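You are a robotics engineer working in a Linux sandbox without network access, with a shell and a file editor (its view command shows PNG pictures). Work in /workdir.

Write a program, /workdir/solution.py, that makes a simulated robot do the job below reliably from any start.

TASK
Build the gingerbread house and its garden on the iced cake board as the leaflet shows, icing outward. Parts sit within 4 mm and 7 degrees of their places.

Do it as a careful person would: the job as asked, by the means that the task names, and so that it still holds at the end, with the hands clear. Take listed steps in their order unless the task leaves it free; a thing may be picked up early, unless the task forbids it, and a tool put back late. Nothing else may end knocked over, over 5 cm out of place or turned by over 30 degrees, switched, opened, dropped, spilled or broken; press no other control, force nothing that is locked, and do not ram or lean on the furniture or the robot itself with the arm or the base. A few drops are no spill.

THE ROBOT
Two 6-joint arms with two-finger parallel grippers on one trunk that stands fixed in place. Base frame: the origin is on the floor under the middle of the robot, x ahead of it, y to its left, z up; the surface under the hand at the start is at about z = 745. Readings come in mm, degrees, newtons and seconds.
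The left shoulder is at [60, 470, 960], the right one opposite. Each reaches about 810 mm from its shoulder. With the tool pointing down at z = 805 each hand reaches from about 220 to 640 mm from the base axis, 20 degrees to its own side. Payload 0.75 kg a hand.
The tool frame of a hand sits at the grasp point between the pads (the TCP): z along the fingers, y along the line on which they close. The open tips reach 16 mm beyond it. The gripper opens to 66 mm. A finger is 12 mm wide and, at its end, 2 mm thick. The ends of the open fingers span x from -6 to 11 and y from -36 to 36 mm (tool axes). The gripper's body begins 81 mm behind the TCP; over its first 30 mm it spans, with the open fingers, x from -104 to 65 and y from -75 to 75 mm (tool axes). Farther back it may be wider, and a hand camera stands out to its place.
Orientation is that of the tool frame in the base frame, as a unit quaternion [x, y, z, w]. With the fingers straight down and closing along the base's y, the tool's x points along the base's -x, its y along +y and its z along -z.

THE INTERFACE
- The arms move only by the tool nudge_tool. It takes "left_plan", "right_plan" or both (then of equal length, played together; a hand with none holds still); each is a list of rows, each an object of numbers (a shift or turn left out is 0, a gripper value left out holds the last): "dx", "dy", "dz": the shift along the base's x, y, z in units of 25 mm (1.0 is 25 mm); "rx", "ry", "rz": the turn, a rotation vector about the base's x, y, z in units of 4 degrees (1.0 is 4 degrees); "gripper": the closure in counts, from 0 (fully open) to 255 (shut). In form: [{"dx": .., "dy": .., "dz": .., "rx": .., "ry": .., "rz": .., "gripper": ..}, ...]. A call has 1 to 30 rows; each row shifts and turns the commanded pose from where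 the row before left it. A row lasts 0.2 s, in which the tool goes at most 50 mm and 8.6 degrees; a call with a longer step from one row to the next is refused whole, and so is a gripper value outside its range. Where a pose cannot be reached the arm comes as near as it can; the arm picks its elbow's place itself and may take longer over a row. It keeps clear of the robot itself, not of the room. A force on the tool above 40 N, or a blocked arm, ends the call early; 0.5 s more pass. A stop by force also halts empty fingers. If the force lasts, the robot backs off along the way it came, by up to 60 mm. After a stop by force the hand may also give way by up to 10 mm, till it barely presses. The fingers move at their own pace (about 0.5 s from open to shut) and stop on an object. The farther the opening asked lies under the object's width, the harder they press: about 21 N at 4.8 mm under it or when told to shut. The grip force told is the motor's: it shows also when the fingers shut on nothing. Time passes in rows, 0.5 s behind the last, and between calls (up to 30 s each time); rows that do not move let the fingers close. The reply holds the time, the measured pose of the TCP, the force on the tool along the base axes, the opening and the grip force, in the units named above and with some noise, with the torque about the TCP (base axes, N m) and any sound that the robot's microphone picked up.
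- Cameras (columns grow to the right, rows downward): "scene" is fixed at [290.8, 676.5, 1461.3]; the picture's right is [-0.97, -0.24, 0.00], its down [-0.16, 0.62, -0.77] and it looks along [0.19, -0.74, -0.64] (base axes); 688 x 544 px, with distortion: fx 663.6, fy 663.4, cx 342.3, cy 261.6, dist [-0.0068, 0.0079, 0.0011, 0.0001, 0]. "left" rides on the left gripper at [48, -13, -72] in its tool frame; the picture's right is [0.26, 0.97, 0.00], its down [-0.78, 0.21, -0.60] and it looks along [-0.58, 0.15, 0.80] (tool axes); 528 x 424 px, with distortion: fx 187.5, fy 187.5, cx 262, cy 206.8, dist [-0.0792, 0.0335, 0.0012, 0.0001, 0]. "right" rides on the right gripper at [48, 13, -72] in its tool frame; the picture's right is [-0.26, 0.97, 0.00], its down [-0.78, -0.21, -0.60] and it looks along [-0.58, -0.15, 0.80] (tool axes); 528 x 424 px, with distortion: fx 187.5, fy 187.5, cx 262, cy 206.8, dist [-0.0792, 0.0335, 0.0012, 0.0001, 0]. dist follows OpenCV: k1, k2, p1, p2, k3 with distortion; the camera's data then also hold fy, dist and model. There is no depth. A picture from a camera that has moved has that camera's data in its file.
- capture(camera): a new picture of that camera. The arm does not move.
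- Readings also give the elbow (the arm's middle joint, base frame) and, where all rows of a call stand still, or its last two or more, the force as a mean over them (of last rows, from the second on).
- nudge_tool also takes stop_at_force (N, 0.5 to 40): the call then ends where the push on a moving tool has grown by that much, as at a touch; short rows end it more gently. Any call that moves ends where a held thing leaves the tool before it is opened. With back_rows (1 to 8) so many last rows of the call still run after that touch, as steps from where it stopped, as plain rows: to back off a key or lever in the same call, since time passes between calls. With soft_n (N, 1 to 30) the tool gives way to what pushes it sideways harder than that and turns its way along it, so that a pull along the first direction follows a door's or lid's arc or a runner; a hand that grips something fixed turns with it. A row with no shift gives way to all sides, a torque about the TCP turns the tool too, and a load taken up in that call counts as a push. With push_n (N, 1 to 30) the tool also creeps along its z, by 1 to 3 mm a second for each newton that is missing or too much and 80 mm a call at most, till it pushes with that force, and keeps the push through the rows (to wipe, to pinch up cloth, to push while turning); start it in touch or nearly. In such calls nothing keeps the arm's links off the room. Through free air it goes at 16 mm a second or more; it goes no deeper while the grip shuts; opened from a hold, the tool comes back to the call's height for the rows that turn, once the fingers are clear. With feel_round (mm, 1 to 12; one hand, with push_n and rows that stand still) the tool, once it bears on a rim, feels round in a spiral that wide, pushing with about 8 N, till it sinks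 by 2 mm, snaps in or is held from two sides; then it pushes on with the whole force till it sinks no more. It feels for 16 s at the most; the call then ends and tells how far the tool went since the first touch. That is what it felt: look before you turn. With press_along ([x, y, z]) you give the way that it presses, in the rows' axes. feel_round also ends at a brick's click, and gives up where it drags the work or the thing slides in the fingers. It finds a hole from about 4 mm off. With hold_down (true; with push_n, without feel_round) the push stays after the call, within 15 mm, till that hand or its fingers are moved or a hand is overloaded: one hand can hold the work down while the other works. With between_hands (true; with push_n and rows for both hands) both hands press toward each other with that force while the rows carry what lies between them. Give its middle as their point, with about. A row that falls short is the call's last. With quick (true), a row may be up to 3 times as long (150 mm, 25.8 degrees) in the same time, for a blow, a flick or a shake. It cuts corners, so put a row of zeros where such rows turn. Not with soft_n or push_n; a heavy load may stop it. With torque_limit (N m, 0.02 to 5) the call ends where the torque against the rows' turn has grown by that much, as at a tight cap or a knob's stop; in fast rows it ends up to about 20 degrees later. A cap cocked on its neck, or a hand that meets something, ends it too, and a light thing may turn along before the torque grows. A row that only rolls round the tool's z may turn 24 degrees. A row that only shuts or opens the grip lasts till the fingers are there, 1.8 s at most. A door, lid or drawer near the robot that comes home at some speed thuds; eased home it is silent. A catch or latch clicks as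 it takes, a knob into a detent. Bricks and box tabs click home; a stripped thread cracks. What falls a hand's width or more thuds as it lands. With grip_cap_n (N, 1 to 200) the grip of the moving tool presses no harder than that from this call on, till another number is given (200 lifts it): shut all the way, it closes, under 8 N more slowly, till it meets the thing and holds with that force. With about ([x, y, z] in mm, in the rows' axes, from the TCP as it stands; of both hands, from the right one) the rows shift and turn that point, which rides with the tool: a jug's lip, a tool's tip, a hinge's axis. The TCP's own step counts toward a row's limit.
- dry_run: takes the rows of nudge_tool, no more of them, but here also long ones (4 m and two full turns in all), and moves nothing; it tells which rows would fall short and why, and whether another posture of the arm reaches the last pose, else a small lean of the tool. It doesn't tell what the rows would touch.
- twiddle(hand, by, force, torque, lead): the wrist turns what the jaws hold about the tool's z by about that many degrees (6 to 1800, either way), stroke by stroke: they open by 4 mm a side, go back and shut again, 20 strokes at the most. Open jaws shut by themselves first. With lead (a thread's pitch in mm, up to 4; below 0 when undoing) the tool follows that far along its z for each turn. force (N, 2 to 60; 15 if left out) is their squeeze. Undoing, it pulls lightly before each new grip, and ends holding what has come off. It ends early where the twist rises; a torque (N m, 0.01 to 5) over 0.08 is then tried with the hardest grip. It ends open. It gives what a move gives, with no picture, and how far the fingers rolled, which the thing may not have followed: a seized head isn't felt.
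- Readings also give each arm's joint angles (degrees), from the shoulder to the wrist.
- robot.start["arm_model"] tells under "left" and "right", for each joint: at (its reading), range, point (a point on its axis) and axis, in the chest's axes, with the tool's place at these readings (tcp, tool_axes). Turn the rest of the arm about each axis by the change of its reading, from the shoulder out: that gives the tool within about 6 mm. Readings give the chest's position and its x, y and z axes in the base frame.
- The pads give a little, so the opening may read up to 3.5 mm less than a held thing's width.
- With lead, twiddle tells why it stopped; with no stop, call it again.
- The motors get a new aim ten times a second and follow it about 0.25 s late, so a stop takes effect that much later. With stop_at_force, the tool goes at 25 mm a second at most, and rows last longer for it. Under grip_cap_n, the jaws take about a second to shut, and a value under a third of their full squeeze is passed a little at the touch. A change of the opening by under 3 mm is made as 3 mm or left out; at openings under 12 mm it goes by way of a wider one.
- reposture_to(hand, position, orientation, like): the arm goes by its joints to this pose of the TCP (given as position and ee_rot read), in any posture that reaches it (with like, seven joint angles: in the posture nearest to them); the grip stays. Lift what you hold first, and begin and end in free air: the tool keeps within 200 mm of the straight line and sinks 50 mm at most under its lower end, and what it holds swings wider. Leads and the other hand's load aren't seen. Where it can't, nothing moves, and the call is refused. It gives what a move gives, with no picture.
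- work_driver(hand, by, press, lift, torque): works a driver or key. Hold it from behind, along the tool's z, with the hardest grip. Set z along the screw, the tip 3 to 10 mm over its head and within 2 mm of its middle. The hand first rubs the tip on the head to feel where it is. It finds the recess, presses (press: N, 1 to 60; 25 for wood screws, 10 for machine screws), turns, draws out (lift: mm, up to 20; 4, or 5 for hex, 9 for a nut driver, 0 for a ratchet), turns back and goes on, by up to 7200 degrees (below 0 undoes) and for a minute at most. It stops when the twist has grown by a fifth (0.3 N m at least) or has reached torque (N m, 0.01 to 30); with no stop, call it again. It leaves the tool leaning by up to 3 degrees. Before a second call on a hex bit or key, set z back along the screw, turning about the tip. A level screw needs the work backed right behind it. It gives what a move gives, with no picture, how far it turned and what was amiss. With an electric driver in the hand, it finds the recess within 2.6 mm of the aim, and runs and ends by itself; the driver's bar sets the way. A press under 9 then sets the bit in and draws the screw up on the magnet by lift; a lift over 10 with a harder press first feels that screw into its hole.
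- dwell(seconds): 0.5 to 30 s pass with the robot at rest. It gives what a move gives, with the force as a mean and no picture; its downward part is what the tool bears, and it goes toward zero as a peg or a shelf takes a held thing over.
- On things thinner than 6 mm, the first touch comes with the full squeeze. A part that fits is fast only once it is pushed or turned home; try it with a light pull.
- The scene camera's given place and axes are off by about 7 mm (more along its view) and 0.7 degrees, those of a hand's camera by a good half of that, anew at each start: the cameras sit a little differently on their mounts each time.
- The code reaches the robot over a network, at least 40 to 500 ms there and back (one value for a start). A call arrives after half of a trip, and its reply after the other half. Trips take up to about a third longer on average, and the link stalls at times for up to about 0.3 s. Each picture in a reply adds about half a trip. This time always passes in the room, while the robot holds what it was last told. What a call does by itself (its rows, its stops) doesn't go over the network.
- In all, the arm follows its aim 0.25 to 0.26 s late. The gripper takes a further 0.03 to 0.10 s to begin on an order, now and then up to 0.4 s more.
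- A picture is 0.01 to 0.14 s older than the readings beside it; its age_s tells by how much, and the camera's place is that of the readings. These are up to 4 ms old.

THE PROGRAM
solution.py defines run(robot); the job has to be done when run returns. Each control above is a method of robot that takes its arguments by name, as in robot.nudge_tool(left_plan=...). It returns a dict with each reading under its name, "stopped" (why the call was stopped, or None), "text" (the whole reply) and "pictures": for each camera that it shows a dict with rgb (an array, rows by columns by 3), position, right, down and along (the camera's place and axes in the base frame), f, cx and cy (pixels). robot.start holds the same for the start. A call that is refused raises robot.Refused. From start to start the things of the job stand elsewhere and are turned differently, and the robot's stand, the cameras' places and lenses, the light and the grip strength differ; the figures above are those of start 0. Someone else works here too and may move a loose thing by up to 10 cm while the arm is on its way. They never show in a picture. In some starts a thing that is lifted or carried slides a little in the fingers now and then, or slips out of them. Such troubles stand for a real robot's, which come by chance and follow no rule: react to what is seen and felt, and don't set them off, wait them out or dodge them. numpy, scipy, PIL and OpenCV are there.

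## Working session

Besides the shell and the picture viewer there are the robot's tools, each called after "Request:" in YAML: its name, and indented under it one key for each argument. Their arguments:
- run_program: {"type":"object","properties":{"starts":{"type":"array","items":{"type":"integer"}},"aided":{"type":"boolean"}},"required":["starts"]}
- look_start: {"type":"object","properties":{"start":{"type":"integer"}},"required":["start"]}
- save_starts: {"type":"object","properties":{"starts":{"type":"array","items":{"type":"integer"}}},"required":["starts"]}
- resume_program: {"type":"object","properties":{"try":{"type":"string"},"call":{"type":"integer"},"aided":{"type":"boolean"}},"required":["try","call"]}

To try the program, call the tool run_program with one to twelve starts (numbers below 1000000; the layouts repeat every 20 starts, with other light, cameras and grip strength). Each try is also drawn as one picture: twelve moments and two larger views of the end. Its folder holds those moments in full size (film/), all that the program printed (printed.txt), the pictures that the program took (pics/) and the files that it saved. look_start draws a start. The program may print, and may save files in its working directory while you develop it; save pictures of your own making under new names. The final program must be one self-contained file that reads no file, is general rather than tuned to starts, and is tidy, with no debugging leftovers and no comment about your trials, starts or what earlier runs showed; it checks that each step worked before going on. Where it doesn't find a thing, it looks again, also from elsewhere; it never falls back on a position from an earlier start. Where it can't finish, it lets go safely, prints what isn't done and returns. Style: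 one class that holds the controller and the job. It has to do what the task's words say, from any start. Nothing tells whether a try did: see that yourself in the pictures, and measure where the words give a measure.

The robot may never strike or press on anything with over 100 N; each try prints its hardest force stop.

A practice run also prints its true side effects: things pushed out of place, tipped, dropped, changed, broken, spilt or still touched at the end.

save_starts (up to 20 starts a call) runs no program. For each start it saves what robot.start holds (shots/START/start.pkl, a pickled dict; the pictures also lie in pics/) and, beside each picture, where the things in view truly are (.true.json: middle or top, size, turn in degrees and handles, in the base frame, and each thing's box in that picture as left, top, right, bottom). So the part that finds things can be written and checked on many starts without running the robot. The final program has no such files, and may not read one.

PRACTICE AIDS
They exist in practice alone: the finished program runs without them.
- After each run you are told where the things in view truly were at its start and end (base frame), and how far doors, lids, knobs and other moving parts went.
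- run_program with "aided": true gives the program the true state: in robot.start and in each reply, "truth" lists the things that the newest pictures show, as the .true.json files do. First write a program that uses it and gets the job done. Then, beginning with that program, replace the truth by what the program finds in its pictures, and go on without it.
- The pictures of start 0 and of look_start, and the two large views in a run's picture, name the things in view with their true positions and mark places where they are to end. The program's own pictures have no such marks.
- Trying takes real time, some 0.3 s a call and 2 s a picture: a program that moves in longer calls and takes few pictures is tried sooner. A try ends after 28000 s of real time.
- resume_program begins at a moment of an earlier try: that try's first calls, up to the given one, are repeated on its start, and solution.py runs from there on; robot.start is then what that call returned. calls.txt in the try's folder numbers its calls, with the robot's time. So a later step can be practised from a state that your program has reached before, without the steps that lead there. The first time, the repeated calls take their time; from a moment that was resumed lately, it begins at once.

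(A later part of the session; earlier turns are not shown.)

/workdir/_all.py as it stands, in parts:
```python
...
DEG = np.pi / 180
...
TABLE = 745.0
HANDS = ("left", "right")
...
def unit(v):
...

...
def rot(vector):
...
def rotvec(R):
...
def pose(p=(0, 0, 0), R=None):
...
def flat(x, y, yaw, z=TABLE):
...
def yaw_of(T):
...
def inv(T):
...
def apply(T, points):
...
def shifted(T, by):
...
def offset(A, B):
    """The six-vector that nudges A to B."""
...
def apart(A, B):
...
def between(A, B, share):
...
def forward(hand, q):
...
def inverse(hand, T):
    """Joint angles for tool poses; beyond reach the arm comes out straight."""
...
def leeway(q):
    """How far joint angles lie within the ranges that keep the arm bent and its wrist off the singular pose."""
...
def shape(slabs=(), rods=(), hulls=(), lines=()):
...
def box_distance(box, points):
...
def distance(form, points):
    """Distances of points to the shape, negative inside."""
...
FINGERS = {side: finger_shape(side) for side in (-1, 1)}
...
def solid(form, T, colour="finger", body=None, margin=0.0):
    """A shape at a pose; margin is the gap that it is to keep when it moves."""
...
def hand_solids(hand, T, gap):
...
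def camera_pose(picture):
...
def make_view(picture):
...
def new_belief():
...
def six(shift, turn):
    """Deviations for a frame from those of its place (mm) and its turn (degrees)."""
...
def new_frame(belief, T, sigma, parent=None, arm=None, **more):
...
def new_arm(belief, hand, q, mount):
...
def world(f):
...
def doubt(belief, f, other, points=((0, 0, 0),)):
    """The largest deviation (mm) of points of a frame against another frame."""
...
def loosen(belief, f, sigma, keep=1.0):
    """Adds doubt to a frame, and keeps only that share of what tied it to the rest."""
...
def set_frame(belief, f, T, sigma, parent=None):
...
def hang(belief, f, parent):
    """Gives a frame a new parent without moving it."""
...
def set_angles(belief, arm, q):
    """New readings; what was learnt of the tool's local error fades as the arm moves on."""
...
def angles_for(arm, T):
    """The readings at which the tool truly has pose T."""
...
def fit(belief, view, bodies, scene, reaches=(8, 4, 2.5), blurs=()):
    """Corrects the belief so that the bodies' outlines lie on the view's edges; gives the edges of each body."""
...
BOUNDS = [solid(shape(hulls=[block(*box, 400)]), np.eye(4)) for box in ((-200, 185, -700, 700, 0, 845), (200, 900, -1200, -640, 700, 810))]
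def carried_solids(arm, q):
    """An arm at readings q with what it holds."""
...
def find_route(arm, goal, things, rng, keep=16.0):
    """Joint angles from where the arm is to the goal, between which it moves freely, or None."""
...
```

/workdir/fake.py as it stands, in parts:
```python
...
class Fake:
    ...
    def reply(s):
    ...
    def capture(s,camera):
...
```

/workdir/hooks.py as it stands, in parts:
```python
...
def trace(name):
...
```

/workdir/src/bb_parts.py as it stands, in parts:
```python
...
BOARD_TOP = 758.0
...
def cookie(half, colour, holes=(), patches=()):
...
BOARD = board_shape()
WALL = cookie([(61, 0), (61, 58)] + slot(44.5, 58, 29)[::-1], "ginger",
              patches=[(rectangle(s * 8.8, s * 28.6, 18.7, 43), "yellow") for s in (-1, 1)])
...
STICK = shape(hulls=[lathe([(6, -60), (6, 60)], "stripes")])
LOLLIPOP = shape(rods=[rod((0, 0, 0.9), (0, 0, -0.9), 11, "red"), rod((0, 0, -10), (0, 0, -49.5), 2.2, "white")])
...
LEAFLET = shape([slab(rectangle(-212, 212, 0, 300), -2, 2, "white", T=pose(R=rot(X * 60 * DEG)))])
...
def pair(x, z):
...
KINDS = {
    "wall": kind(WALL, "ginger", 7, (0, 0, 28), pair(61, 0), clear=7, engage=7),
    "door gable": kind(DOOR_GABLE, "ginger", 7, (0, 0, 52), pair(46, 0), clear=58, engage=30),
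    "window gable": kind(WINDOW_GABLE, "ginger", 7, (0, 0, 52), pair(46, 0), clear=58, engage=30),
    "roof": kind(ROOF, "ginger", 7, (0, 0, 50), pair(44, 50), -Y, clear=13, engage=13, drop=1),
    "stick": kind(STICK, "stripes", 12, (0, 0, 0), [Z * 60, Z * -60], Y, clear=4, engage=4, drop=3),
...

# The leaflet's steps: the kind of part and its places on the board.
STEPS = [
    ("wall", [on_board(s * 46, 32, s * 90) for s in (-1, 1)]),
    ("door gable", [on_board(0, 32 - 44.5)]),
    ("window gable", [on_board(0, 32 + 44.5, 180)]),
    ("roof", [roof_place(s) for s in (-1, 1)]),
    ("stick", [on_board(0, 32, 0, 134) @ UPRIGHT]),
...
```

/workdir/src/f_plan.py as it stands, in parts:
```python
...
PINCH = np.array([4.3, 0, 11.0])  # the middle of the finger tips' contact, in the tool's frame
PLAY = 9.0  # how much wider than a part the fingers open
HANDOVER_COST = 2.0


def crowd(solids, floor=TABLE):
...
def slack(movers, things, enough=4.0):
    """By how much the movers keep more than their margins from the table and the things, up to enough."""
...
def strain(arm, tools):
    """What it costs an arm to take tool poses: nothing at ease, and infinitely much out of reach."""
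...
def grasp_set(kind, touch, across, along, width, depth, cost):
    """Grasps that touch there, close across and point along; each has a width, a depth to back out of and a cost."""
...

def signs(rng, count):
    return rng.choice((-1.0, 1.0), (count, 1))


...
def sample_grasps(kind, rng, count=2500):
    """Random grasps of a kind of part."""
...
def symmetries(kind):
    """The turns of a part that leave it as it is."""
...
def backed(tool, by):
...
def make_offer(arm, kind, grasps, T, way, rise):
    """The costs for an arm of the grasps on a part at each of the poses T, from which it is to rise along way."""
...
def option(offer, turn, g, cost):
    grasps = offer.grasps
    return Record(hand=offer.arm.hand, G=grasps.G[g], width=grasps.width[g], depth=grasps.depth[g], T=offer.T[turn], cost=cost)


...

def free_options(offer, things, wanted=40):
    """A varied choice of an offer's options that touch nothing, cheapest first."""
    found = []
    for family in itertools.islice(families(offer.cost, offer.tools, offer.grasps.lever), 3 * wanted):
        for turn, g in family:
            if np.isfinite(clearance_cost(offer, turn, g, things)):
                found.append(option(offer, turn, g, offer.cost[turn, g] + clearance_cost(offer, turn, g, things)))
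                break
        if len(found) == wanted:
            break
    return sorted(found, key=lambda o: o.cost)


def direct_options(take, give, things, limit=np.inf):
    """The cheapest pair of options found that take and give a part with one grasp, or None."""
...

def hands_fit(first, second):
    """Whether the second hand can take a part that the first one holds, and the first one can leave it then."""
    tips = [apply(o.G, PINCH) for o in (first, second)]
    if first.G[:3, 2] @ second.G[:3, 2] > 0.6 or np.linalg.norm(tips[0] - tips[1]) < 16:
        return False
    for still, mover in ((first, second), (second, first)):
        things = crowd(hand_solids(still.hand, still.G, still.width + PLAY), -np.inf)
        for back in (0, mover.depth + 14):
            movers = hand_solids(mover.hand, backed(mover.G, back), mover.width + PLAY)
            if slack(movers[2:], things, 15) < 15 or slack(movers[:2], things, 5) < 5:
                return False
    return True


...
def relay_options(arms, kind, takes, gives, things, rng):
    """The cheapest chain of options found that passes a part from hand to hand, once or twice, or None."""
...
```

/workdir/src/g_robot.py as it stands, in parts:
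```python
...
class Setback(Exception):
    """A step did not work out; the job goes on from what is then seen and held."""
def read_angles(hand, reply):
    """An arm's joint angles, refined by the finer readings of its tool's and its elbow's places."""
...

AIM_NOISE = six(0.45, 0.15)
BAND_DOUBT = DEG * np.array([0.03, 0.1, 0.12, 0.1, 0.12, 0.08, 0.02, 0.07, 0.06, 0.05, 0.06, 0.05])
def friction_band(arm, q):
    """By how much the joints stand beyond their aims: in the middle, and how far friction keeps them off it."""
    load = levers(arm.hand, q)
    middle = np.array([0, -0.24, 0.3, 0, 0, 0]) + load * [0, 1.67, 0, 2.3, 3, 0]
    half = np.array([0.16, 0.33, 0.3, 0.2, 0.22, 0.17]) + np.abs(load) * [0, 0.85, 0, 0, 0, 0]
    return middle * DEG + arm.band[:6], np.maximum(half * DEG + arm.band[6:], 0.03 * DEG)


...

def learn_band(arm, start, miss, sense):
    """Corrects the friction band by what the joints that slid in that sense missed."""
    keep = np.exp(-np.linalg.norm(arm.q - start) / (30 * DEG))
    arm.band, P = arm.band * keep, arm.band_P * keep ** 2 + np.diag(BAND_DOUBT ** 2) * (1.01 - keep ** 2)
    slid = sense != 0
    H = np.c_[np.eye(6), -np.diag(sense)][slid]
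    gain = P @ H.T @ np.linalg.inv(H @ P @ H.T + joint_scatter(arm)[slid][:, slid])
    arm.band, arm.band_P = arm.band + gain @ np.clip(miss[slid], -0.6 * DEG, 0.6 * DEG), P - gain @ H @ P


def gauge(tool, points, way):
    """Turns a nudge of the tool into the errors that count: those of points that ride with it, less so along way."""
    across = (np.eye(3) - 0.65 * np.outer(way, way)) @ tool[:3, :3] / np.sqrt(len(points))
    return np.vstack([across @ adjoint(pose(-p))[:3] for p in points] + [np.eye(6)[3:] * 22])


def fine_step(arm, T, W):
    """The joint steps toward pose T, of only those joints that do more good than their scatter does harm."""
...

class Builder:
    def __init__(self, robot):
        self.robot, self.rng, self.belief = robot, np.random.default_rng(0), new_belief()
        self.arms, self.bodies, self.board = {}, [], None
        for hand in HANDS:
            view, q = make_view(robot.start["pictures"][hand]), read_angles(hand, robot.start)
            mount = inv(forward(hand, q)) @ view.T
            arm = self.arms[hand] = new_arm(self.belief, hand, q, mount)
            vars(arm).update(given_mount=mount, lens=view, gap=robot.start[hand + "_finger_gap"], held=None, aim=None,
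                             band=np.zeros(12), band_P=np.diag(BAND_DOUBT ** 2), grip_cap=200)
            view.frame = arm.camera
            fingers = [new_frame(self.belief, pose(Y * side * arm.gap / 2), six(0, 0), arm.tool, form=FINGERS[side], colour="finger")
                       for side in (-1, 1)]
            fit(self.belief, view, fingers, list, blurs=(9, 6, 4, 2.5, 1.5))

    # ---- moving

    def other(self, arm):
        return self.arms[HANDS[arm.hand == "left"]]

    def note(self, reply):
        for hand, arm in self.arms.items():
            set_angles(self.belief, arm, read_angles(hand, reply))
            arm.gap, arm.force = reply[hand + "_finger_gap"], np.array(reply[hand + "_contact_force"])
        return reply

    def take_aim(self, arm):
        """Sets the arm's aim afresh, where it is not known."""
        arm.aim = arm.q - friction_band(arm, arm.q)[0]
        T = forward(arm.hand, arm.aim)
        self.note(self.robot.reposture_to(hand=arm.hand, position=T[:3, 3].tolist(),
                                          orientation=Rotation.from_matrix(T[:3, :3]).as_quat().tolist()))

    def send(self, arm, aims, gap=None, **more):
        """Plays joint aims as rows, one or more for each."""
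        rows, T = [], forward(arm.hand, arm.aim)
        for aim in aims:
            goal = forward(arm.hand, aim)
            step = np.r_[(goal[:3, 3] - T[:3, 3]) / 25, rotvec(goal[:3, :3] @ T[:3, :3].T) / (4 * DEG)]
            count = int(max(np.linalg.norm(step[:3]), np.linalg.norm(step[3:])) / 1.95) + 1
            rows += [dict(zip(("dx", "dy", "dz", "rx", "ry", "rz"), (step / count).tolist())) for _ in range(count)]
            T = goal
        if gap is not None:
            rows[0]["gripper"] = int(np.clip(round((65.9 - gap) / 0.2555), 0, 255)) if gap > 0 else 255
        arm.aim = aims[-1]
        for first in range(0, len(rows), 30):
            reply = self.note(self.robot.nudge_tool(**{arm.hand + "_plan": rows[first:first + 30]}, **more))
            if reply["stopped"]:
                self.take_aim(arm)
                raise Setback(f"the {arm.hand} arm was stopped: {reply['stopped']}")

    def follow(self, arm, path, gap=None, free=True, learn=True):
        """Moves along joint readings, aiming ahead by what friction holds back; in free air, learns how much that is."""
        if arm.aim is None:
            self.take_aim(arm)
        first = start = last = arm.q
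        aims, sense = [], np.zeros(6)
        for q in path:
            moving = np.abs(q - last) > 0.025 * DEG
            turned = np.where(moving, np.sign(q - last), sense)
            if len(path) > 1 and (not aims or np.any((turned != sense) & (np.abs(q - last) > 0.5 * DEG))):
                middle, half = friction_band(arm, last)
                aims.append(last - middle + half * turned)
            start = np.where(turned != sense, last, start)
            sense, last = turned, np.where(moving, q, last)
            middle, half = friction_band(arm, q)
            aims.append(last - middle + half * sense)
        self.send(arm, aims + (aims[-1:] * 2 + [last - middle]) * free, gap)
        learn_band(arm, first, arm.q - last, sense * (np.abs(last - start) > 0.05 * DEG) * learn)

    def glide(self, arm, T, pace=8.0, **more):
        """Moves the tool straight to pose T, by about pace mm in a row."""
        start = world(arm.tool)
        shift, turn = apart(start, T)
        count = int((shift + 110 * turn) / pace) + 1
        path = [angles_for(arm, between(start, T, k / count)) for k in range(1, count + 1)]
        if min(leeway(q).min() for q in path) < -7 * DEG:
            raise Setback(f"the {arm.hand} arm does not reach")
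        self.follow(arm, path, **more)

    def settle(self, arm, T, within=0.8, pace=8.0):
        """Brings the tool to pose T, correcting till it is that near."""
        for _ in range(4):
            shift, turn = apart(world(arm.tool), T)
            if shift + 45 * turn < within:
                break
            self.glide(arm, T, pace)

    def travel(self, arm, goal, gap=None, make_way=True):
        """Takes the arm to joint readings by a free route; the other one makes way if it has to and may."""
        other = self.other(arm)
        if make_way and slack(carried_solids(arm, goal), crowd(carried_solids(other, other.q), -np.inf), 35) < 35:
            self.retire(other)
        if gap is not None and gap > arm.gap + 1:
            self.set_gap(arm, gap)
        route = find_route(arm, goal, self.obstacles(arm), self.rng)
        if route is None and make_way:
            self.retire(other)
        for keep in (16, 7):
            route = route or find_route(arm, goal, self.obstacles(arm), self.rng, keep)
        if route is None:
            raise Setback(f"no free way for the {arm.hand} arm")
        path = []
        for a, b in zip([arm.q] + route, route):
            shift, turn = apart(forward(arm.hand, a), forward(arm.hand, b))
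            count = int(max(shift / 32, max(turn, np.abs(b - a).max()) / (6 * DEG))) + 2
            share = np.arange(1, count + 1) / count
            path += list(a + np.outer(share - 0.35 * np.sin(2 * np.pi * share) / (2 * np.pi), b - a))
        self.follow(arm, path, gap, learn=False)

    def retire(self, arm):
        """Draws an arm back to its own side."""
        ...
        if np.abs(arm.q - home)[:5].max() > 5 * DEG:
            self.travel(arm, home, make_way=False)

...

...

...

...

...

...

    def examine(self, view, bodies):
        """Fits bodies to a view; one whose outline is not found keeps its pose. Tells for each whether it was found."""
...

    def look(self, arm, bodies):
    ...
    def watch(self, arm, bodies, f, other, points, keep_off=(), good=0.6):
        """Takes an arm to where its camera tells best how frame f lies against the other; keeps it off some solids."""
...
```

```bash
cd /workdir
python - <<'EOF'
p='/workdir/src/g_robot.py'; s=open(p).read()
a=s.index('class Builder'); 
head=s[:a].replace("def gauge(tool, points, way):","def gauge(tool, points, way=Z):")
body='''class Builder:
    def __init__(self, robot):
        self.robot, self.rng, self.belief = robot, np.random.default_rng(0), new_belief()
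        self.arms, self.bodies, self.board, self.reply = {}, [], None, robot.start
        self.overseer = new_frame(self.belief, camera_pose(robot.start["pictures"]["scene"]), six([6, 6, 12], 0.6))
        for hand in HANDS:
            view, q = make_view(robot.start["pictures"][hand]), read_angles(hand, robot.start)
            mount = inv(forward(hand, q)) @ view.T
            arm = self.arms[hand] = new_arm(self.belief, hand, q, mount)
            vars(arm).update(given_mount=mount, lens=view, gap=robot.start[hand + "_finger_gap"], held=None, grasp=None, exit=None,
                             aim=None, band=np.zeros(12), band_P=np.diag(BAND_DOUBT ** 2), grip_cap=200)
            view.frame = arm.camera
            fingers = [new_frame(self.belief, pose(Y * side * arm.gap / 2), six(0, 0), arm.tool, form=FINGERS[side], colour="finger")
                       for side in (-1, 1)]
            fit(self.belief, view, fingers, list, blurs=(9, 6, 4, 2.5, 1.5))

    # ---- moving

    def other(self, arm):
        return self.arms[HANDS[arm.hand == "left"]]

    def command(self, arm, control, **arguments):
        """Calls a control that moves the arm, and notes the readings."""
        try:
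            self.reply = control(**arguments)
        except self.robot.Refused as refusal:
            arm.aim = None
            raise Setback(f"the {arm.hand} arm refused: {refusal}")
        for hand, each in self.arms.items():
            set_angles(self.belief, each, read_angles(hand, self.reply))
            each.gap = self.reply[hand + "_finger_gap"]
        if self.reply["stopped"]:
            arm.aim = None
            raise Setback(f"the {arm.hand} arm was stopped: {self.reply['stopped']}")

    def take_aim(self, arm, aim):
        """Gives the motors a new aim near the present posture."""
        arm.aim, T = aim, forward(arm.hand, aim)
        self.command(arm, self.robot.reposture_to, hand=arm.hand, position=T[:3, 3].tolist(),
                     orientation=Rotation.from_matrix(T[:3, :3]).as_quat().tolist(), like=list(self.reply[arm.hand + "_joint angles"]))

    def rest(self, arm):
        """Aims the motors so that the arm neither creeps nor presses."""
        aim = arm.q - friction_band(arm, arm.q)[0]
        if arm.aim is None or np.abs(aim - arm.aim).max() > 0.45 * DEG:
            self.take_aim(arm, aim)

    def send(self, arm, aims, gap=None, **more):
        """Plays joint aims as rows, one or more for each."""
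        rows, T = [], forward(arm.hand, arm.aim)
        for aim in aims:
            goal = forward(arm.hand, aim)
            step = np.r_[(goal[:3, 3] - T[:3, 3]) / 25, rotvec(goal[:3, :3] @ T[:3, :3].T) / (4 * DEG)]
            count = int(max(np.linalg.norm(step[:3]), np.linalg.norm(step[3:])) / 1.95) + 1
            rows += [dict(zip(("dx", "dy", "dz", "rx", "ry", "rz"), (step / count).tolist())) for _ in range(count)]
            T = goal
        if gap is not None:
            rows[0]["gripper"] = int(np.clip(round((65.9 - gap) / 0.2555), 0, 255)) if gap > 0 else 255
        arm.aim = aims[-1]
        for first in range(0, len(rows), 30):
            self.command(arm, self.robot.nudge_tool, **{arm.hand + "_plan": rows[first:first + 30]}, **more)

    def set_gap(self, arm, gap, cap=200):
        """Opens or shuts the fingers while the arm stands still."""
        self.rest(arm)
        more = {"grip_cap_n": cap} if cap != arm.grip_cap else {}
        arm.grip_cap = cap
        self.send(arm, [arm.aim] * (2 if cap == 200 else 7), gap, **more)

    def inch(self, arm, T, W=None, free=True):
        """One small step toward tool pose T, aiming ahead by what friction holds back; in free air, learns how much that is."""
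        start, step = arm.q, fine_step(arm, T, gauge(T, [PINCH], np.zeros(3)) if W is None else W)
        if leeway(start + step).min() < -7 * DEG:
            raise Setback(f"the {arm.hand} arm does not reach")
        sense = np.sign(step) * (np.abs(step) > 0.025 * DEG)
        goal, (middle, half) = start + step * np.abs(sense), friction_band(arm, start)
        self.take_aim(arm, goal - middle + half * sense)
        learn_band(arm, start, arm.q - goal, sense * (np.abs(step) > 0.05 * DEG) * free)

    def glide(self, arm, T, pace=10.0, W=None, free=True):
        """Moves the tool straight to pose T in steps of about pace mm, the first one shorter."""
        start = world(arm.tool)
        shift, turn = apart(start, T)
        count = int((shift + 110 * turn) / pace + 1.5)
        for k in range(1, count + 1):
            self.inch(arm, between(start, T, (k - 0.6) / (count - 0.6)), W, free)

    def settle(self, arm, T, W, within):
        """Brings the tool to pose T, correcting till the gauge shows no more than that."""
        for attempt in range(7):
            if np.linalg.norm(W @ offset(world(arm.tool), T)) < within * (1 + attempt / 12):
                break
            self.glide(arm, T, W=W)

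    def travel(self, arm, goal, gap=None, make_way=True):
        """Takes the arm to joint readings by a free route; the other one makes way if it has to and may."""
        other = self.other(arm)
        if make_way and slack(carried_solids(arm, goal), crowd(carried_solids(other, other.q), -np.inf), 35) < 35:
            self.retire(other)
        self.rest(arm)
        if gap is not None and gap > arm.gap + 1:
            self.set_gap(arm, gap)
        route = find_route(arm, goal, self.obstacles(arm), self.rng)
        if route is None and make_way:
            self.retire(other)
        for keep in (16, 7):
            route = route or find_route(arm, goal, self.obstacles(arm), self.rng, keep)
        if route is None:
            raise Setback(f"no free way for the {arm.hand} arm")
        aims = []
        for a, b in zip([arm.q] + route, route):
            shift, turn = apart(forward(arm.hand, a), forward(arm.hand, b))
            count = int(max(shift / 32, max(turn, np.abs(b - a).max()) / (6 * DEG))) + 2
            share = np.arange(count + 1) / count
            for q in a + np.outer(share - 0.6 * np.sin(2 * np.pi * share) / (2 * np.pi), b - a):
                middle, half = friction_band(arm, q)
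                aims.append(q - middle + half * np.clip((b - a) / (0.2 * DEG), -1, 1))
        self.send(arm, aims + aims[-1:] * 2 + [goal - middle], gap)
        learn_band(arm, route[0] if len(route) > 1 else a, np.zeros(6), np.zeros(6))

    def retire(self, arm):
        """Draws an arm back to its own side."""
        home = DEG * np.array([-20 if arm.hand == "left" else 20, -24, 112, 0, 80, np.clip(arm.q[5] / DEG, -120, 120)])
        if np.abs(arm.q - home)[:5].max() > 5 * DEG:
            self.travel(arm, home, make_way=False)

    # ---- seeing

    def solids(self, without=()):
        return [solid(body.form, world(body), body.colour, body) for body in self.bodies
                if body.known and not any(body is left_out for left_out in without)]

    def scene(self):
        loose = self.solids([arm.held for arm in self.arms.values()])
        return loose + [part for arm in self.arms.values() for part in carried_solids(arm, arm.q)]

    def obstacles(self, arm):
        other = self.other(arm)
        return crowd(self.solids([arm.held, other.held]) + carried_solids(other, other.q) + BOUNDS)

    def picture(self, arm=None):
        """A view from an arm's camera, or else from the scene camera."""
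        camera = arm.hand if arm else "scene"
        view = make_view(self.robot.capture(camera=camera)["pictures"][camera])
        if arm:
            set_angles(self.belief, arm, inverse(arm.hand, view.T @ inv(arm.given_mount)))
        view.frame = arm.camera if arm else self.overseer
        view.T = world(view.frame)
        return view

'''
a=s.index('    def examine')
s=head+body+s[a:]
s=s.replace("        learn_band(arm, route[0] if len(route) > 1 else a, np.zeros(6), np.zeros(6))\n","")
s=s.replace('''def learn_band(arm, start, miss, sense):
    """Corrects the friction band by what the joints that slid in that sense missed."""
    keep = np.exp(-np.linalg.norm(arm.q - start) / (30 * DEG))
    arm.band, P''','''def learn_band(arm, miss, sense):
    """Corrects the friction band by what the joints that slid in that sense missed; what was learnt elsewhere fades."""
    keep, arm.band_at = np.exp(-np.linalg.norm(arm.q - arm.band_at) / (30 * DEG)), arm.q
    arm.band, P''')
s=s.replace("learn_band(arm, start, arm.q - goal,","learn_band(arm, arm.q - goal,").replace("band_P=np.diag(BAND_DOUBT ** 2),","band_P=np.diag(BAND_DOUBT ** 2), band_at=q,")
s=s.replace("AIM_NOISE = six(0.45, 0.15)","AIM_NOISE = six(0.5, 0.17)").replace("half = np.array([0.16, 0.33, 0.3, 0.2, 0.22, 0.17])","half = np.array([0.17, 0.36, 0.38, 0.25, 0.25, 0.22])")
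open(p,'w').write(s)

p='/workdir/src/f_plan.py'; s=open(p).read()
s=s.replace('''def hands_fit(first''','''def cheapest(plans):
    return min(filter(None, plans), key=lambda plan: plan[-1].cost, default=None)


def resting_poses(kind, board, front, things, rng, count=500):
    """Poses in which a sweet may lie clear of all things, on the board or on the table behind its front."""
    lying = pose(Z * 11, rot(X * 100.1 * DEG)) if kind.form is LOLLIPOP else np.eye(4)
    found = []
    for x, y, yaw in rng.uniform((front + 20, -420, -np.pi), (600, 330, np.pi), (count, 3)):
        T = flat(x, y, yaw) @ lying
        if np.all(np.abs(apply(inv(board) @ T, kind.form.balls[:, :3])[:, :2]) < BOARD.box[1, :2] - 12):
            T = shifted(T, Z * (BOARD_TOP - TABLE))
            if slack([solid(kind.form, shifted(T, Z * 20), margin=22)], things) > 0 and distance(BEADS, apply(inv(board) @ T, kind.form.balls[:, :3])).min() > 8:
                found.append(T)
        elif slack([solid(kind.form, T, margin=20)], crowd(things.solids, -np.inf)) > 0:
            found.append(T)
    return found


def bead_grasps(rng, count=600):
    """Grasps of the board by one of its long pairs of beads, with the finger tips down on the icing."""
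    lean = rng.uniform(-1.05, 1.05, (count, 1))
    touch = signs(rng, count) * X * 46 + rng.uniform(12, 52, (count, 1)) * Y + (4.5 * np.cos(lean) + 4.7 * np.abs(np.sin(lean))) * Z
    return grasp_set(HANDLE, touch, signs(rng, count) * X, np.sin(lean) * Y - np.cos(lean) * Z, HANDLE.width, 14, 0)


def hands_fit(first''')
open(p,'w').write(s)
p='/workdir/src/bb_parts.py'; s=open(p).read()
s=s.replace("WALL = cookie(","BEADS = shape(rods=BOARD.rods)\nWALL = cookie(")
s=s.replace("# The leaflet's steps:",'HANDLE = kind(BEADS, "pink", 21, (0, 0, 0), pair(46, 0))\n\n# The leaflet\'s steps:')
open(p,'w').write(s)
EOF
cat > src/h_job.py <<'EOF'

    # ---- handling

    def holder(self, part):
        return next((arm for arm in self.arms.values() if arm.held is part), None)

    def company(self, part, reach):
        """The part and the things near it."""
        middle = apply(world(part), part.form.middle)
        return [part] + [body for body in self.bodies if body.known and body is not part and body.form is not LEAFLET
                         and not self.holder(body) and box_distance(body.form.box, apply(inv(world(body)), middle)) < reach]

    def confirm(self, arm, part):
        """Looks at a part and its neighbours; one that is not seen where it was is missing."""
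        if self.look(arm, self.company(part, 40))[0] is False and not self.holder(part):
            part.known = False
            raise Setback(f"the {part.name} is not where it was")

    def leave(self, arm):
        """Takes the hand out of a tight spot by the way that it came."""
        exit_, arm.exit = arm.exit, None
        if exit_ is not None:
            self.glide(arm, exit_, free=not arm.held)
            self.rest(arm)

    def let_go(self, arm):
        arm.held = None
        self.set_gap(arm, arm.grasp.width + PLAY)
        arm.exit = backed(world(arm.tool), arm.grasp.depth + 16)
        self.leave(arm)

    def grips(self, arm):
        return max(arm.grasp.width - 5, 1.5) < arm.gap < arm.grasp.width + 3

    def reach_for(self, arm, part, option, grip, press=0.0):
        """Brings the open fingers round a part, by sight, and shuts them on it."""
        def tool(back):
            return backed(world(part) @ option.G, back)

        pinch, standoff = [apply(option.G, PINCH)], option.depth + 14
        if doubt(self.belief, part, arm.tool, pinch) > 3:
            self.watch(arm, self.company(part, 40), part, arm.tool, pinch, good=1.5)
            self.confirm(arm, part)
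        self.travel(arm, angles_for(arm, tool(standoff + 6)), option.width + PLAY, self.holder(part) is None)
        self.confirm(arm, part)
        arm.grasp, arm.exit, W = option, tool(standoff + 6), gauge(tool(0), [PINCH])
        self.settle(arm, tool(standoff), W, 1.8)
        self.glide(arm, tool(0))
        self.settle(arm, tool(0), W, 1.1)
        if press:
            self.inch(arm, shifted(tool(0), -Z * press), W, free=False)
        self.set_gap(arm, 0, grip)
        if not self.grips(arm):
            self.let_go(arm)
            raise Setback(f"the fingers missed the {part.name}")

    def take_over(self, arm, part):
        """Notes that a part now rides with the arm, centred and squared up by its fingers."""
        H = inv(world(arm.tool)) @ world(part)
        by_faces = part.form.slabs and abs(H[1, 1]) > 0.7
        if by_faces:
            H = pose(PINCH) @ pose(R=rot(np.cross(H[:3, 1], Y) * np.sign(H[1, 1]))) @ pose(-PINCH) @ H
        middle = apply(H, part.kind.centre if part.form is LOLLIPOP else apply(inv(H), PINCH) * (X + Z if by_faces else Z))
        set_frame(self.belief, part, shifted(H, -Y * middle[1]), six(1.0, 1.5), arm.tool)
        arm.held = part

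    def check_hold(self, arm, bodies=()):
        """Sees how the part lies in the fingers now."""
        part = arm.held
        if not self.grips(arm):
            raise Setback(f"the {part.name} has slipped out")
        loosen(self.belief, part, six(0.6, 0.8))
        view = self.picture(arm)
        if self.examine(view, [part, *bodies])[0] is False:
            loosen(self.belief, part, six(3, 5))
            self.examine(view, [part])

    def pick(self, part, option):
        arm = self.arms[option.hand]
        self.reach_for(arm, part, option, part.kind.grip)
        self.take_over(arm, part)
        arm.exit = shifted(world(arm.tool), option.way * option.rise)
        self.leave(arm)
        self.check_hold(arm)

    def hand_over(self, part, option):
        giver, taker = self.holder(part), self.arms[option.hand]
        self.travel(giver, angles_for(giver, option.meeting @ inv(part.T)))
        self.check_hold(giver)
        self.reach_for(taker, part, option, part.kind.grip)
        self.take_over(taker, part)
        taker.exit = None
        self.let_go(giver)
        self.check_hold(taker)

    def set_down(self, part, option):
        """Lays a sweet down for the time being."""
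        arm = self.holder(part)
        self.travel(arm, angles_for(arm, shifted(option.T, Z * 34) @ inv(part.T)))
        self.check_hold(arm, self.company(part, 120)[1:])
        arm.exit = world(arm.tool)
        self.glide(arm, shifted(option.T, Z * 4) @ inv(part.T))
        self.inch(arm, shifted(option.T, -Z) @ inv(part.T), free=False)
        hang(self.belief, part, None)
        loosen(self.belief, part, six(2, 4))
        self.let_go(arm)

    def misplacement(self, part, place):
        """How far a part's keys lie from a place on the board, and by what angle it is turned from it."""
        D = inv(world(self.board) @ place) @ world(part)
        D = min((inv(turn) @ D for turn in symmetries(part.kind)), key=lambda T: -np.trace(T))
        angle = np.linalg.norm(rotvec(D[:3, :3])) if part.form.slabs else np.arccos(min(D[2, 2], 1))
        return np.linalg.norm(apply(D, part.kind.keys) - part.kind.keys, axis=1).max(), angle

    def put(self, part, option):
        """Lowers a part into its place under the eyes of both hand cameras, and lets it go there."""
        arm, kind = self.holder(part), part.kind
        spotter, seat = self.other(arm), option.seat
        way = seat[:3, :3] @ kind.way

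        def tool(height, aside=0):
            return world(self.board) @ shifted(seat, way * height + aside) @ inv(part.T)

        def height():
            return np.mean((apply(inv(world(self.board)) @ world(part), kind.keys) - apply(seat, kind.keys)) @ way)

        def sight():
            self.rest(arm)
            found = [self.examine(view, [part] + base) for view in [self.picture(arm), self.picture(spotter)]]
            if not any(verdicts[1] for verdicts in found):
                self.board.known = False
                raise Setback("the board is not where it was")

        def lower(to, aside, W, push):
            """Goes down in steps till the part is at that height or holds the tool back by push."""
            aim, end = height(), to - push * (to <= 0)
            while aim > end and height() - aim < push - 1:
                aim = max(min(aim, height()) - (5 if aim - height() > -2 and aim < start - 3 else 3.5), end)
                self.inch(arm, tool(aim, aside), W, free=False)
            return height() < to + 2.5

        self.travel(arm, angles_for(arm, tool(kind.clear + 22)))
        base = [self.board] + [body for body in self.company(part, kind.clear + 90)[1:] if body.parent is self.board]
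        self.check_hold(arm, base)
        arm.exit = tool(kind.clear + 22)
        self.glide(arm, tool(kind.clear + 9))
        self.rest(arm)
        way_in = [s for rise in (0, kind.clear) for s in hand_solids(arm.hand, tool(rise), 30)]
        self.watch(spotter, [part] + base, part, self.board, kind.keys, way_in)
        gates = sorted({kind.clear, kind.engage}, reverse=True)
        for attempt in range(6):
            aside = np.cross(way, self.rng.normal(0, 0.8 * (attempt > 1), 3))
            for gate, to in zip(gates, [kind.engage + 5] * (len(gates) - 1) + [kind.drop]):
                sight()
                W = gauge(world(arm.tool), apply(part.T, kind.keys), world(self.board)[:3, :3] @ way)
                self.settle(arm, tool(gate + 3, aside), W, 0.85)
                start = height()
                if not lower(to, aside, W, 7):
                    break
            else:
                loosen(self.belief, part, six(0.8, 1.0))
                sight()
                if self.misplacement(part, shifted(seat, way * kind.drop))[0] < 2.8:
                    break
            self.glide(arm, shifted(world(arm.tool), world(self.board)[:3, :3] @ way * max(gate + 6 - height(), 3)), 6, free=False)
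            gates = [each for each in gates if each <= gate]
            loosen(self.belief, part, six(1.0, 1.5))
            loosen(self.belief, self.board, six([1, 1, 0], [0, 0, 0.5]))
        else:
            raise Setback(f"the {part.name} does not go in")
        hang(self.belief, part, self.board)
        part.T = shifted(part.T, -way * kind.drop)
        self.let_go(arm)
        loosen(self.belief, part, six(1.2, 1.5))
        loosen(self.belief, self.board, six([0.6, 0.6, 0], [0, 0, 0.3]))
        sight()
        shift, turn = self.misplacement(part, seat)
        if shift > 3.2 or turn > 5.5 * DEG:
            raise Setback(f"the {part.name} does not sit in its place")
        part.place = option.place

    def pull_board(self, goal):
        """Slides the empty board to a pose, holding it by a pair of its beads."""
        for _ in range(4):
            start, things, grasps = world(self.board), crowd(self.solids([self.board]) + BOUNDS), bead_grasps(self.rng)
            shift, turn = apart(start, goal)
            if shift < 15 and turn < 5 * DEG:
                return
            end = between(start, goal, min(1, 125 / shift))
            skew = np.abs(np.cross(grasps.lever @ start[:3, :3].T, unit(end[:3, 3] - start[:3, 3]))[:, 2])
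            offers = [make_offer(arm, HANDLE, grasps, start[None], Z, 0) for arm in self.arms.values()]
            for offer in offers:
                offer.cost = offer.cost + strain(offer.arm, end @ grasps.G) + skew / 30
            options = [o for offer in offers for o in free_options(offer, things, 6)
                       if slack(hand_solids(o.hand, end @ o.G, 30), things) > 0]
            if not options:
                return
            option = min(options, key=lambda o: o.cost)
            arm = self.arms[option.hand]
            self.reach_for(arm, self.board, option, 200, press=2.5)
            grasp = inv(world(self.board)) @ world(arm.tool)
            self.glide(arm, shifted(end @ grasp, -Z * 1.5), free=False)
            moved = world(arm.tool) @ inv(grasp)
            self.board.T = flat(*moved[:2, 3], yaw_of(moved), start[2, 3])
            loosen(self.belief, self.board, six([5, 5, 0], [0, 0, 3]))
            self.let_go(arm)
            self.glide(arm, backed(world(arm.tool), 25), 15)
            self.confirm(arm, self.board)

    # ---- planning

    def give_offers(self, kind, grasps, T, arms=None):
        """Each arm's offer to bring a part to its seat at pose T."""
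        way = T[:3, :3] @ kind.way
        seats = shifted(T, way * kind.drop) @ symmetries(kind)
        return [make_offer(arm, kind, grasps, seats, way, kind.clear + 22) for arm in arms or self.arms.values()]

    def take_offers(self, part, grasps):
        kind, T = part.kind, world(part)
        way, rise = (T[:3, :3] @ kind.way, kind.clear + 22) if part.parent is self.board else (Z, 34)
        return [make_offer(arm, kind, grasps, T[None], way, rise) for arm in self.arms.values()]

    def held_grasp(self, arm):
        G = inv(arm.held.T)
        return grasp_set(arm.held.kind, apply(G, PINCH), G[None, :3, 1], G[None, :3, 2], arm.grasp.width, arm.grasp.depth, np.zeros(1))

    def stopover(self, part, gives, things):
        """Options that lay a sweet down where it can be taken up with one of the grasps that give it, if any are named."""
        kind, arm, turns = part.kind, self.holder(part), symmetries(part.kind)
        grasps = self.held_grasp(arm) if arm else sample_grasps(kind, self.rng, 1200)
        onward = [(self.arms[hand], gathered(kind, [o for o in gives if o.hand == hand])) for hand in {o.hand for o in gives}]
        spots = []
        for T in resting_poses(kind, world(self.board), self.front, things, self.rng):
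            offers = [make_offer(taker, kind, later, T @ turns, Z, 34) for taker, later in onward]
            spots.append((min([offer.cost.min() for offer in offers] or [abs(T[1, 3] + 200) / 200]), T, offers))
        takes, best = [] if arm else self.take_offers(part, grasps), None
        for cost, T, offers in sorted(spots, key=lambda spot: spot[0])[:60]:
            limit = best[-1].cost if best else np.inf
            if cost > limit - 1.5:
                break
            cost = min([o.cost for offer in offers for o in free_options(offer, things, 3)] or [np.inf if offers else cost])
            if cost < limit:
                lays = [make_offer(giver, kind, grasps, T @ turns, Z, 34) for giver in ([arm] if arm else self.arms.values())]
                plan = cheapest([[None, o] for o in free_options(lays[0], things, 3)] if arm else
                                [direct_options(take, lay, things, limit - cost) for take, lay in zip(takes, lays)])
                if plan:
                    plan[-1].cost += cost
                    best = cheapest([best, plan])
        if best:
            best[-1].place, best[-1].cost = None, best[-1].cost + STOPOVER_COST
        return best

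    def plan(self, part, place):
        """Options that bring a part to a place on the board, or nearer to it: one to take it, and one for each grasp after that."""
        kind, board, arm = part.kind, world(self.board), self.holder(part)
        things, grasps = crowd(self.solids([part]) + BOUNDS), sample_grasps(kind, self.rng)
        gives = self.give_offers(kind, grasps, board @ place)
        if arm:
            takes = [Record(hand=arm.hand, G=inv(part.T), width=arm.grasp.width, depth=arm.grasp.depth, cost=0)]
            plan = cheapest([None, o] for o in free_options(self.give_offers(kind, self.held_grasp(arm), board @ place, [arm])[0], things))
        else:
            takes = self.take_offers(part, grasps)
            plan = cheapest(direct_options(take, give, things) for take, give in zip(takes, gives))
        if not plan or plan[-1].cost > 5.5:
            gives = [o for offer in gives for o in free_options(offer, things)]
            if kind.form.slabs or kind.form is STICK:
                takes = takes if arm else [o for offer in takes for o in free_options(offer, things)]
                plan = cheapest([plan, relay_options(self.arms, kind, takes, gives, things, self.rng)])
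            elif gives and (not plan or part.stopovers < 2):
                plan = cheapest([plan, self.stopover(part, gives, things)])
        if not plan:
            raise Setback(f"no grasp brings the {part.name} to its place")
        if not hasattr(plan[-1], "place"):
            T = inv(board) @ plan[-1].T
            plan[-1].place, plan[-1].seat = place, shifted(T, -T[:3, :3] @ kind.way * kind.drop)
        return plan

    def carry_out(self, part, plan):
        if not self.holder(part):
            self.pick(part, plan[0])
        for option in plan[1:]:
            if option.hand != self.holder(part).hand:
                self.hand_over(part, option)
        if plan[-1].place is None:
            part.stopovers += 1
            self.set_down(part, plan[-1])
        else:
            self.put(part, plan[-1])

    def access(self, board, name, place):
        """What the cheapest grasp costs that gives a part into a place last of its step, with the board at that pose."""
        built = [solid(BOARD, board)] + [s for s in self.solids() if s.form is LEAFLET]
        for step, places in STEPS[:[step for step, _ in STEPS].index(name) + 1]:
            built += [solid(KINDS[step].form, board @ other) for other in places if other is not place]
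        offers = self.give_offers(KINDS[name], sample_grasps(KINDS[name], self.rng, 1000), board @ place)
        return min([o.cost for offer in offers for o in free_options(offer, crowd(built), 4, 60)] or [np.inf])

    def working_pose(self):
        """The pose nearest to the board's own, toward the robot, in which all places are within easy reach."""
        start = world(self.board)
        fixed = crowd([s for s in self.solids([self.board]) if s.body.name.endswith(("rack", "board", "leaflet"))], -np.inf)
        tasks = [(name, place) for name, places in STEPS[4:] for place in places]
        best, least = start, np.inf
        for pull in np.r_[0, np.arange(40, start[0, 3] - self.front - 55, 30)]:
            ways = [shifted(start, (-pull, pull * slant, 0)) for slant in (0, 0.1, -0.1, 0.2, -0.2, 0.35, -0.35)]
            room = [min(slack([solid(BOARD, between(start, T, share))], fixed, 14) for share in (0.3, 0.65, 1)) for T in ways]
            if pull and max(room) < 3:
                break
            board, worst = ways[int(np.argmax(room))], 0
            for task in list(tasks):
                cost = self.access(board, *task)
                if cost > worst:
                    worst, tasks = cost, [task] + [other for other in tasks if other is not task]
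                if worst >= least:
                    break
            if worst < least - 0.3 or not np.isfinite(least):
                best, least = board, worst
            if least < EASY:
                break
        return best

    # ---- the job

    def parts(self, name):
        return [body for body in self.bodies if body.name == name]

    def fetch_board(self):
        """Brings the board within reach, having laid aside the sweets that are in its way."""
        start, goal = world(self.board), self.working_pose()
        lane = [solid(BOARD, between(start, goal, share)) for share in (0.35, 0.7, 1)]
        for part in self.bodies:
            if part.known and part.kind and part.parent is None and goal is not start \
                    and slack([solid(part.form, world(part), margin=12)], crowd(lane, -np.inf)) < 0:
                others = self.solids([part]) + BOUNDS
                plan = self.stopover(part, [], crowd(others), lane)
                if plan:
                    self.carry_out(part, plan)
        self.pull_board(goal)

    def recover(self):
        """Frees the hands after a setback and finds what is missing."""
        for arm in self.arms.values():
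            if arm.held and not self.grips(arm):
                hang(self.belief, arm.held, None)
                arm.held.known, arm.held = False, None
            if arm.exit is not None and not arm.held:
                self.set_gap(arm, arm.grasp.width + PLAY)
            self.leave(arm)
        self.find_missing()

    def next_task(self):
        """The part and the place that are due, or None."""
        for name, places in STEPS:
            parts = self.parts(name)
            free = [place for place in places if not any(part.place is place for part in parts)]
            if free:
                if len(free) > 1 and name not in self.orders:
                    self.orders[name] = max(free, key=lambda place: self.access(world(self.board), name, place))
                part = min((part for part in parts if part.place is None),
                           key=lambda part: (not self.holder(part), part.parent is not self.board, not part.known))
                return part, self.orders[name] if len(free) > 1 else free[0]
        return None
EOF
python - <<'EOF'
p='/workdir/src/f_plan.py'; s=open(p).read()
s=s.replace("HANDOVER_COST = 2.0\n","HANDOVER_COST, STOPOVER_COST = 2.0, 1.0\nEASY = 3.5  # the cost of a grasp that is still at ease\n")
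s=s.replace("def free_options(offer, things, wanted=40):","def free_options(offer, things, wanted=40, tried=120):").replace("offer.grasps.lever), 3 * wanted):","offer.grasps.lever), tried):")
s=s.replace("T=offer.T[turn], cost=cost)","T=offer.T[turn],\n                  way=offer.way, rise=offer.rise, cost=cost)")
s=s.replace('''def signs(rng''','''def gathered(kind, options):
    """The grasps of some options, each at its option's cost."""
    G, width, depth, cost = (np.array([getattr(o, name) for o in options]) for name in ("G", "width", "depth", "cost"))
    return grasp_set(kind, G[:, :3, :3] @ PINCH + G[:, :3, 3], G[:, :3, 1], G[:, :3, 2], width, depth, cost)


def signs(rng''')
s=s.replace("def resting_poses(kind, board, front, things, rng, count=500):","def resting_poses(kind, board, front, things, rng, keep_off=(), count=500):")
s=s.replace("""        if np.all(np.abs(apply(inv(board)""","""        if slack([solid(kind.form, T, margin=25)], crowd(keep_off, -np.inf)) < 0:
            continue
        if np.all(np.abs(apply(inv(board)""")
s=s.replace("slack([solid(kind.form, shifted(T, Z * 20), margin=22)], things) > 0","slack([solid(kind.form, T, margin=15)], standing) > 0")
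s=s.replace("    found = []\n    for x, y, yaw in","    found, standing = [], crowd([s for s in things.solids if s.form is not BOARD], -np.inf)\n    for x, y, yaw in")
open(p,'w').write(s)
p='/workdir/src/h_job.py'; s=open(p).read()
s=s.replace("def stopover(self, part, gives, things):","def stopover(self, part, gives, things, keep_off=()):").replace("self.front, things, self.rng):","self.front, things, self.rng, keep_off):")
s=s.replace('''        G = inv(arm.held.T)
        return grasp_set(arm.held.kind, apply(G, PINCH), G[None, :3, 1], G[None, :3, 2], arm.grasp.width, arm.grasp.depth, np.zeros(1))
''','''        return Record(hand=arm.hand, G=inv(arm.held.T), width=arm.grasp.width, depth=arm.grasp.depth, cost=0)
''')
s=s.replace("grasps = self.held_grasp(arm) if arm","grasps = gathered(kind, [self.held_grasp(arm)]) if arm")
s=s.replace("takes = [Record(hand=arm.hand, G=inv(part.T), width=arm.grasp.width, depth=arm.grasp.depth, cost=0)]","takes = [self.held_grasp(arm)]").replace("self.give_offers(kind, self.held_grasp(arm), board","self.give_offers(kind, gathered(kind, takes), board")
open(p,'w').write(s)
p='/workdir/src/g_robot.py'; s=open(p).read()
s=s.replace("self.arms, self.bodies, self.board, self.reply = {}, [], None, robot.start","self.arms, self.bodies, self.orders, self.board, self.front, self.reply = {}, [], {}, None, None, robot.start")
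open(p,'w').write(s)
EOF
cat fake.py vw.py
```

```text
"""kinematic stand-in for the robot: catches programming errors only"""
import pickle,sys,os,numpy as np
os.makedirs('/tmp/fake',exist_ok=True); os.chdir('/tmp/fake')
exec(compile(open('/workdir/solution.py').read(),'/workdir/solution.py','exec'))
import json
class Fake:
    class Refused(Exception): pass
    def __init__(s,n):
        s.start=pickle.load(open(f'/workdir/shots/{n}/start.pkl','rb')); s.start['truth']=json.load(open(f'/workdir/shots/{n}/pics/000_scene.true.json'))['things']
        s.T={h:forward(h,read_angles(h,s.start)) for h in HANDS}; s.gap={h:66 for h in HANDS}; s.t=0
        s.M={h:inv(s.T[h])@camera_pose(s.start['pictures'][h]) for h in HANDS}
    def reply(s):
        o=dict(stopped=None,text='time_s',time_s=s.t,pictures={})
        for h in HANDS:
            q=inverse(h,s.T[h]); T,P,_=chain(h,q)
            o.update({h+'_joint angles':np.insert(q/DEG*JOINT_SIGN[h],2,0),h+'_position':T[:3,3],h+'_elbow':P[2],h+'_ee_rot':Rotation.from_matrix(T[:3,:3]).as_quat(),h+'_finger_gap':s.gap[h],h+'_contact_force':[0,0,0],h+'_grasp_force':0})
        return o
    def reposture_to(s,hand,position,orientation): s.T[hand]=pose(position,Rotation.from_quat(orientation).as_matrix()); return s.reply()
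    def nudge_tool(s,**k):
        for h in HANDS:
            for r in k.get(h+'_plan',[]):
                T=s.T[h]; s.T[h]=pose(T[:3,3]+25*np.array([r['d'+a] for a in 'xyz']),rot(4*DEG*np.array([r['r'+a] for a in 'xyz']))@T[:3,:3]); s.t+=.2
                if 'gripper' in r: s.gap[h]=65.9-.2555*r['gripper'] if r['gripper']<255 else s.gap[h]-PLAY
        s.t+=.7; return s.reply()
    def capture(s,camera):
        p=dict(s.start['pictures'][camera])
        if camera!='scene': T=s.T[camera]@s.M[camera]; p.update(position=T[:3,3],right=T[:3,0],down=T[:3,1],along=T[:3,2])
        return dict(text='taken',pictures={camera:p})
def ex(self,view,bodies):
    view.T=world(view.frame); G=[e for e in (visible_edges(view,b,self.scene(),7) for b in bodies) if len(e.uv)>2]
    if G:
        for e in G: e.found,e.merit=e.uv,np.ones(len(e.uv))
        B=self.belief; J=np.concatenate([relative_sensitivity(B,e.body,view.frame) for e in G]); H=block_diag(*[edge_equations(view,e,1.5)[0] for e in G]); PJ=B.P@J.T
        B.P=B.P-PJ@np.linalg.solve(H@J@PJ+np.eye(len(H)),H)@PJ.T
    for b in bodies: b.sighting=(sum(len(e.uv) for e in G if e.body is b),)*2
    return [True]*len(bodies)
_examine=ex
def friction_band(arm,q): return np.zeros(6),np.zeros(6)
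run(Fake(int(sys.argv[1])))
"usage: vw.py run idx... -> v/o.png with belief overlays"
from dev import *
FORMS={'board':BOARD,'leaflet':LEAFLET,**{n:f for n,(f,_) in HOLDERS.items()},**{n:k.form for n,k in KINDS.items()}}
def load(run):
    V=[]
    with open(f'/workdir/runs/{run}/views.pkl','rb') as f:
        while 1:
            try: V.append(pickle.load(f))
            except EOFError: return V
def toview(d):
    rgb=cv2.imdecode(d['jpg'],1).astype('float32'); return Record(rgb=rgb,tones=tone(cv2.GaussianBlur(rgb,(0,0),.7)),maps={},K=d['K'],dist=d['dist'],T=d['T'],cam=d['cam'])
def scene_of(d):
    b=new_belief(); B=[new_frame(b,T,six(0,0),name=n,form=FORMS[n],colour=KINDS[n].colour if n in KINDS else 'icing' if n=='board' else 'wood') for n,T in d['bodies']]
    S=[solid(x.form,x.T,x.colour,x) for x in B]
    for h,(T,gap,q) in d['arms'].items(): S+=hand_solids(h,T,gap)+arm_solids(h,q)
    return B,S
def overlay(d,focus=None,size=130,s=3):
    v=toview(d); B,S=scene_of(d); im=cv2.resize(v.rgb[...,::-1].astype('uint8'),None,fx=s,fy=s,interpolation=cv2.INTER_CUBIC)
    for b in B:
        if b.name=='leaflet': continue
        e=visible_edges(v,b,S)
        if len(e.uv)<3: continue
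        measure_edges(v,e,2.5); good=(e.merit>.2)&(np.abs(misses(v,e)[0])<1.3)
        for u,g in zip(e.uv,good): cv2.circle(im,tuple(map(int,(u+.5)*s)),1,(255,255,0) if g else (255,0,255),-1)
    if focus:
        c=[b for b in B if b.name.startswith(focus.rstrip('12'))][-1 if focus[-1]=='2' else 0]; u=project(v,apply(c.T,c.form.middle))[0]
        x,y=[int(np.clip(u[k]-size,0,v.rgb.shape[1-k]-2*size)*s) for k in(0,1)]; im=im[y:y+2*size*s,x:x+2*size*s]
    return im
if __name__=='__main__':
    ims=[]; cache={}; run=None; focus=None; size=100; cols=3
    for a in sys.argv[1:]:
        if '_start' in a: run=a; V=load(a)
        elif a[0]=='@': focus=a[1:] or None
        elif a[0]=='s': size=int(a[1:])
        elif a[0]=='c': cols=int(a[1:])
        else: im=overlay(V[int(a)],focus,size); im=cv2.resize(im,None,fx=1500/cols/im.shape[1],fy=1500/cols/im.shape[1],interpolation=cv2.INTER_AREA); cv2.putText(im,a,(5,20),0,.6,(0,255,255),2); ims.append(im)
    mont(ims,'/workdir/v/o.png',cols)
```

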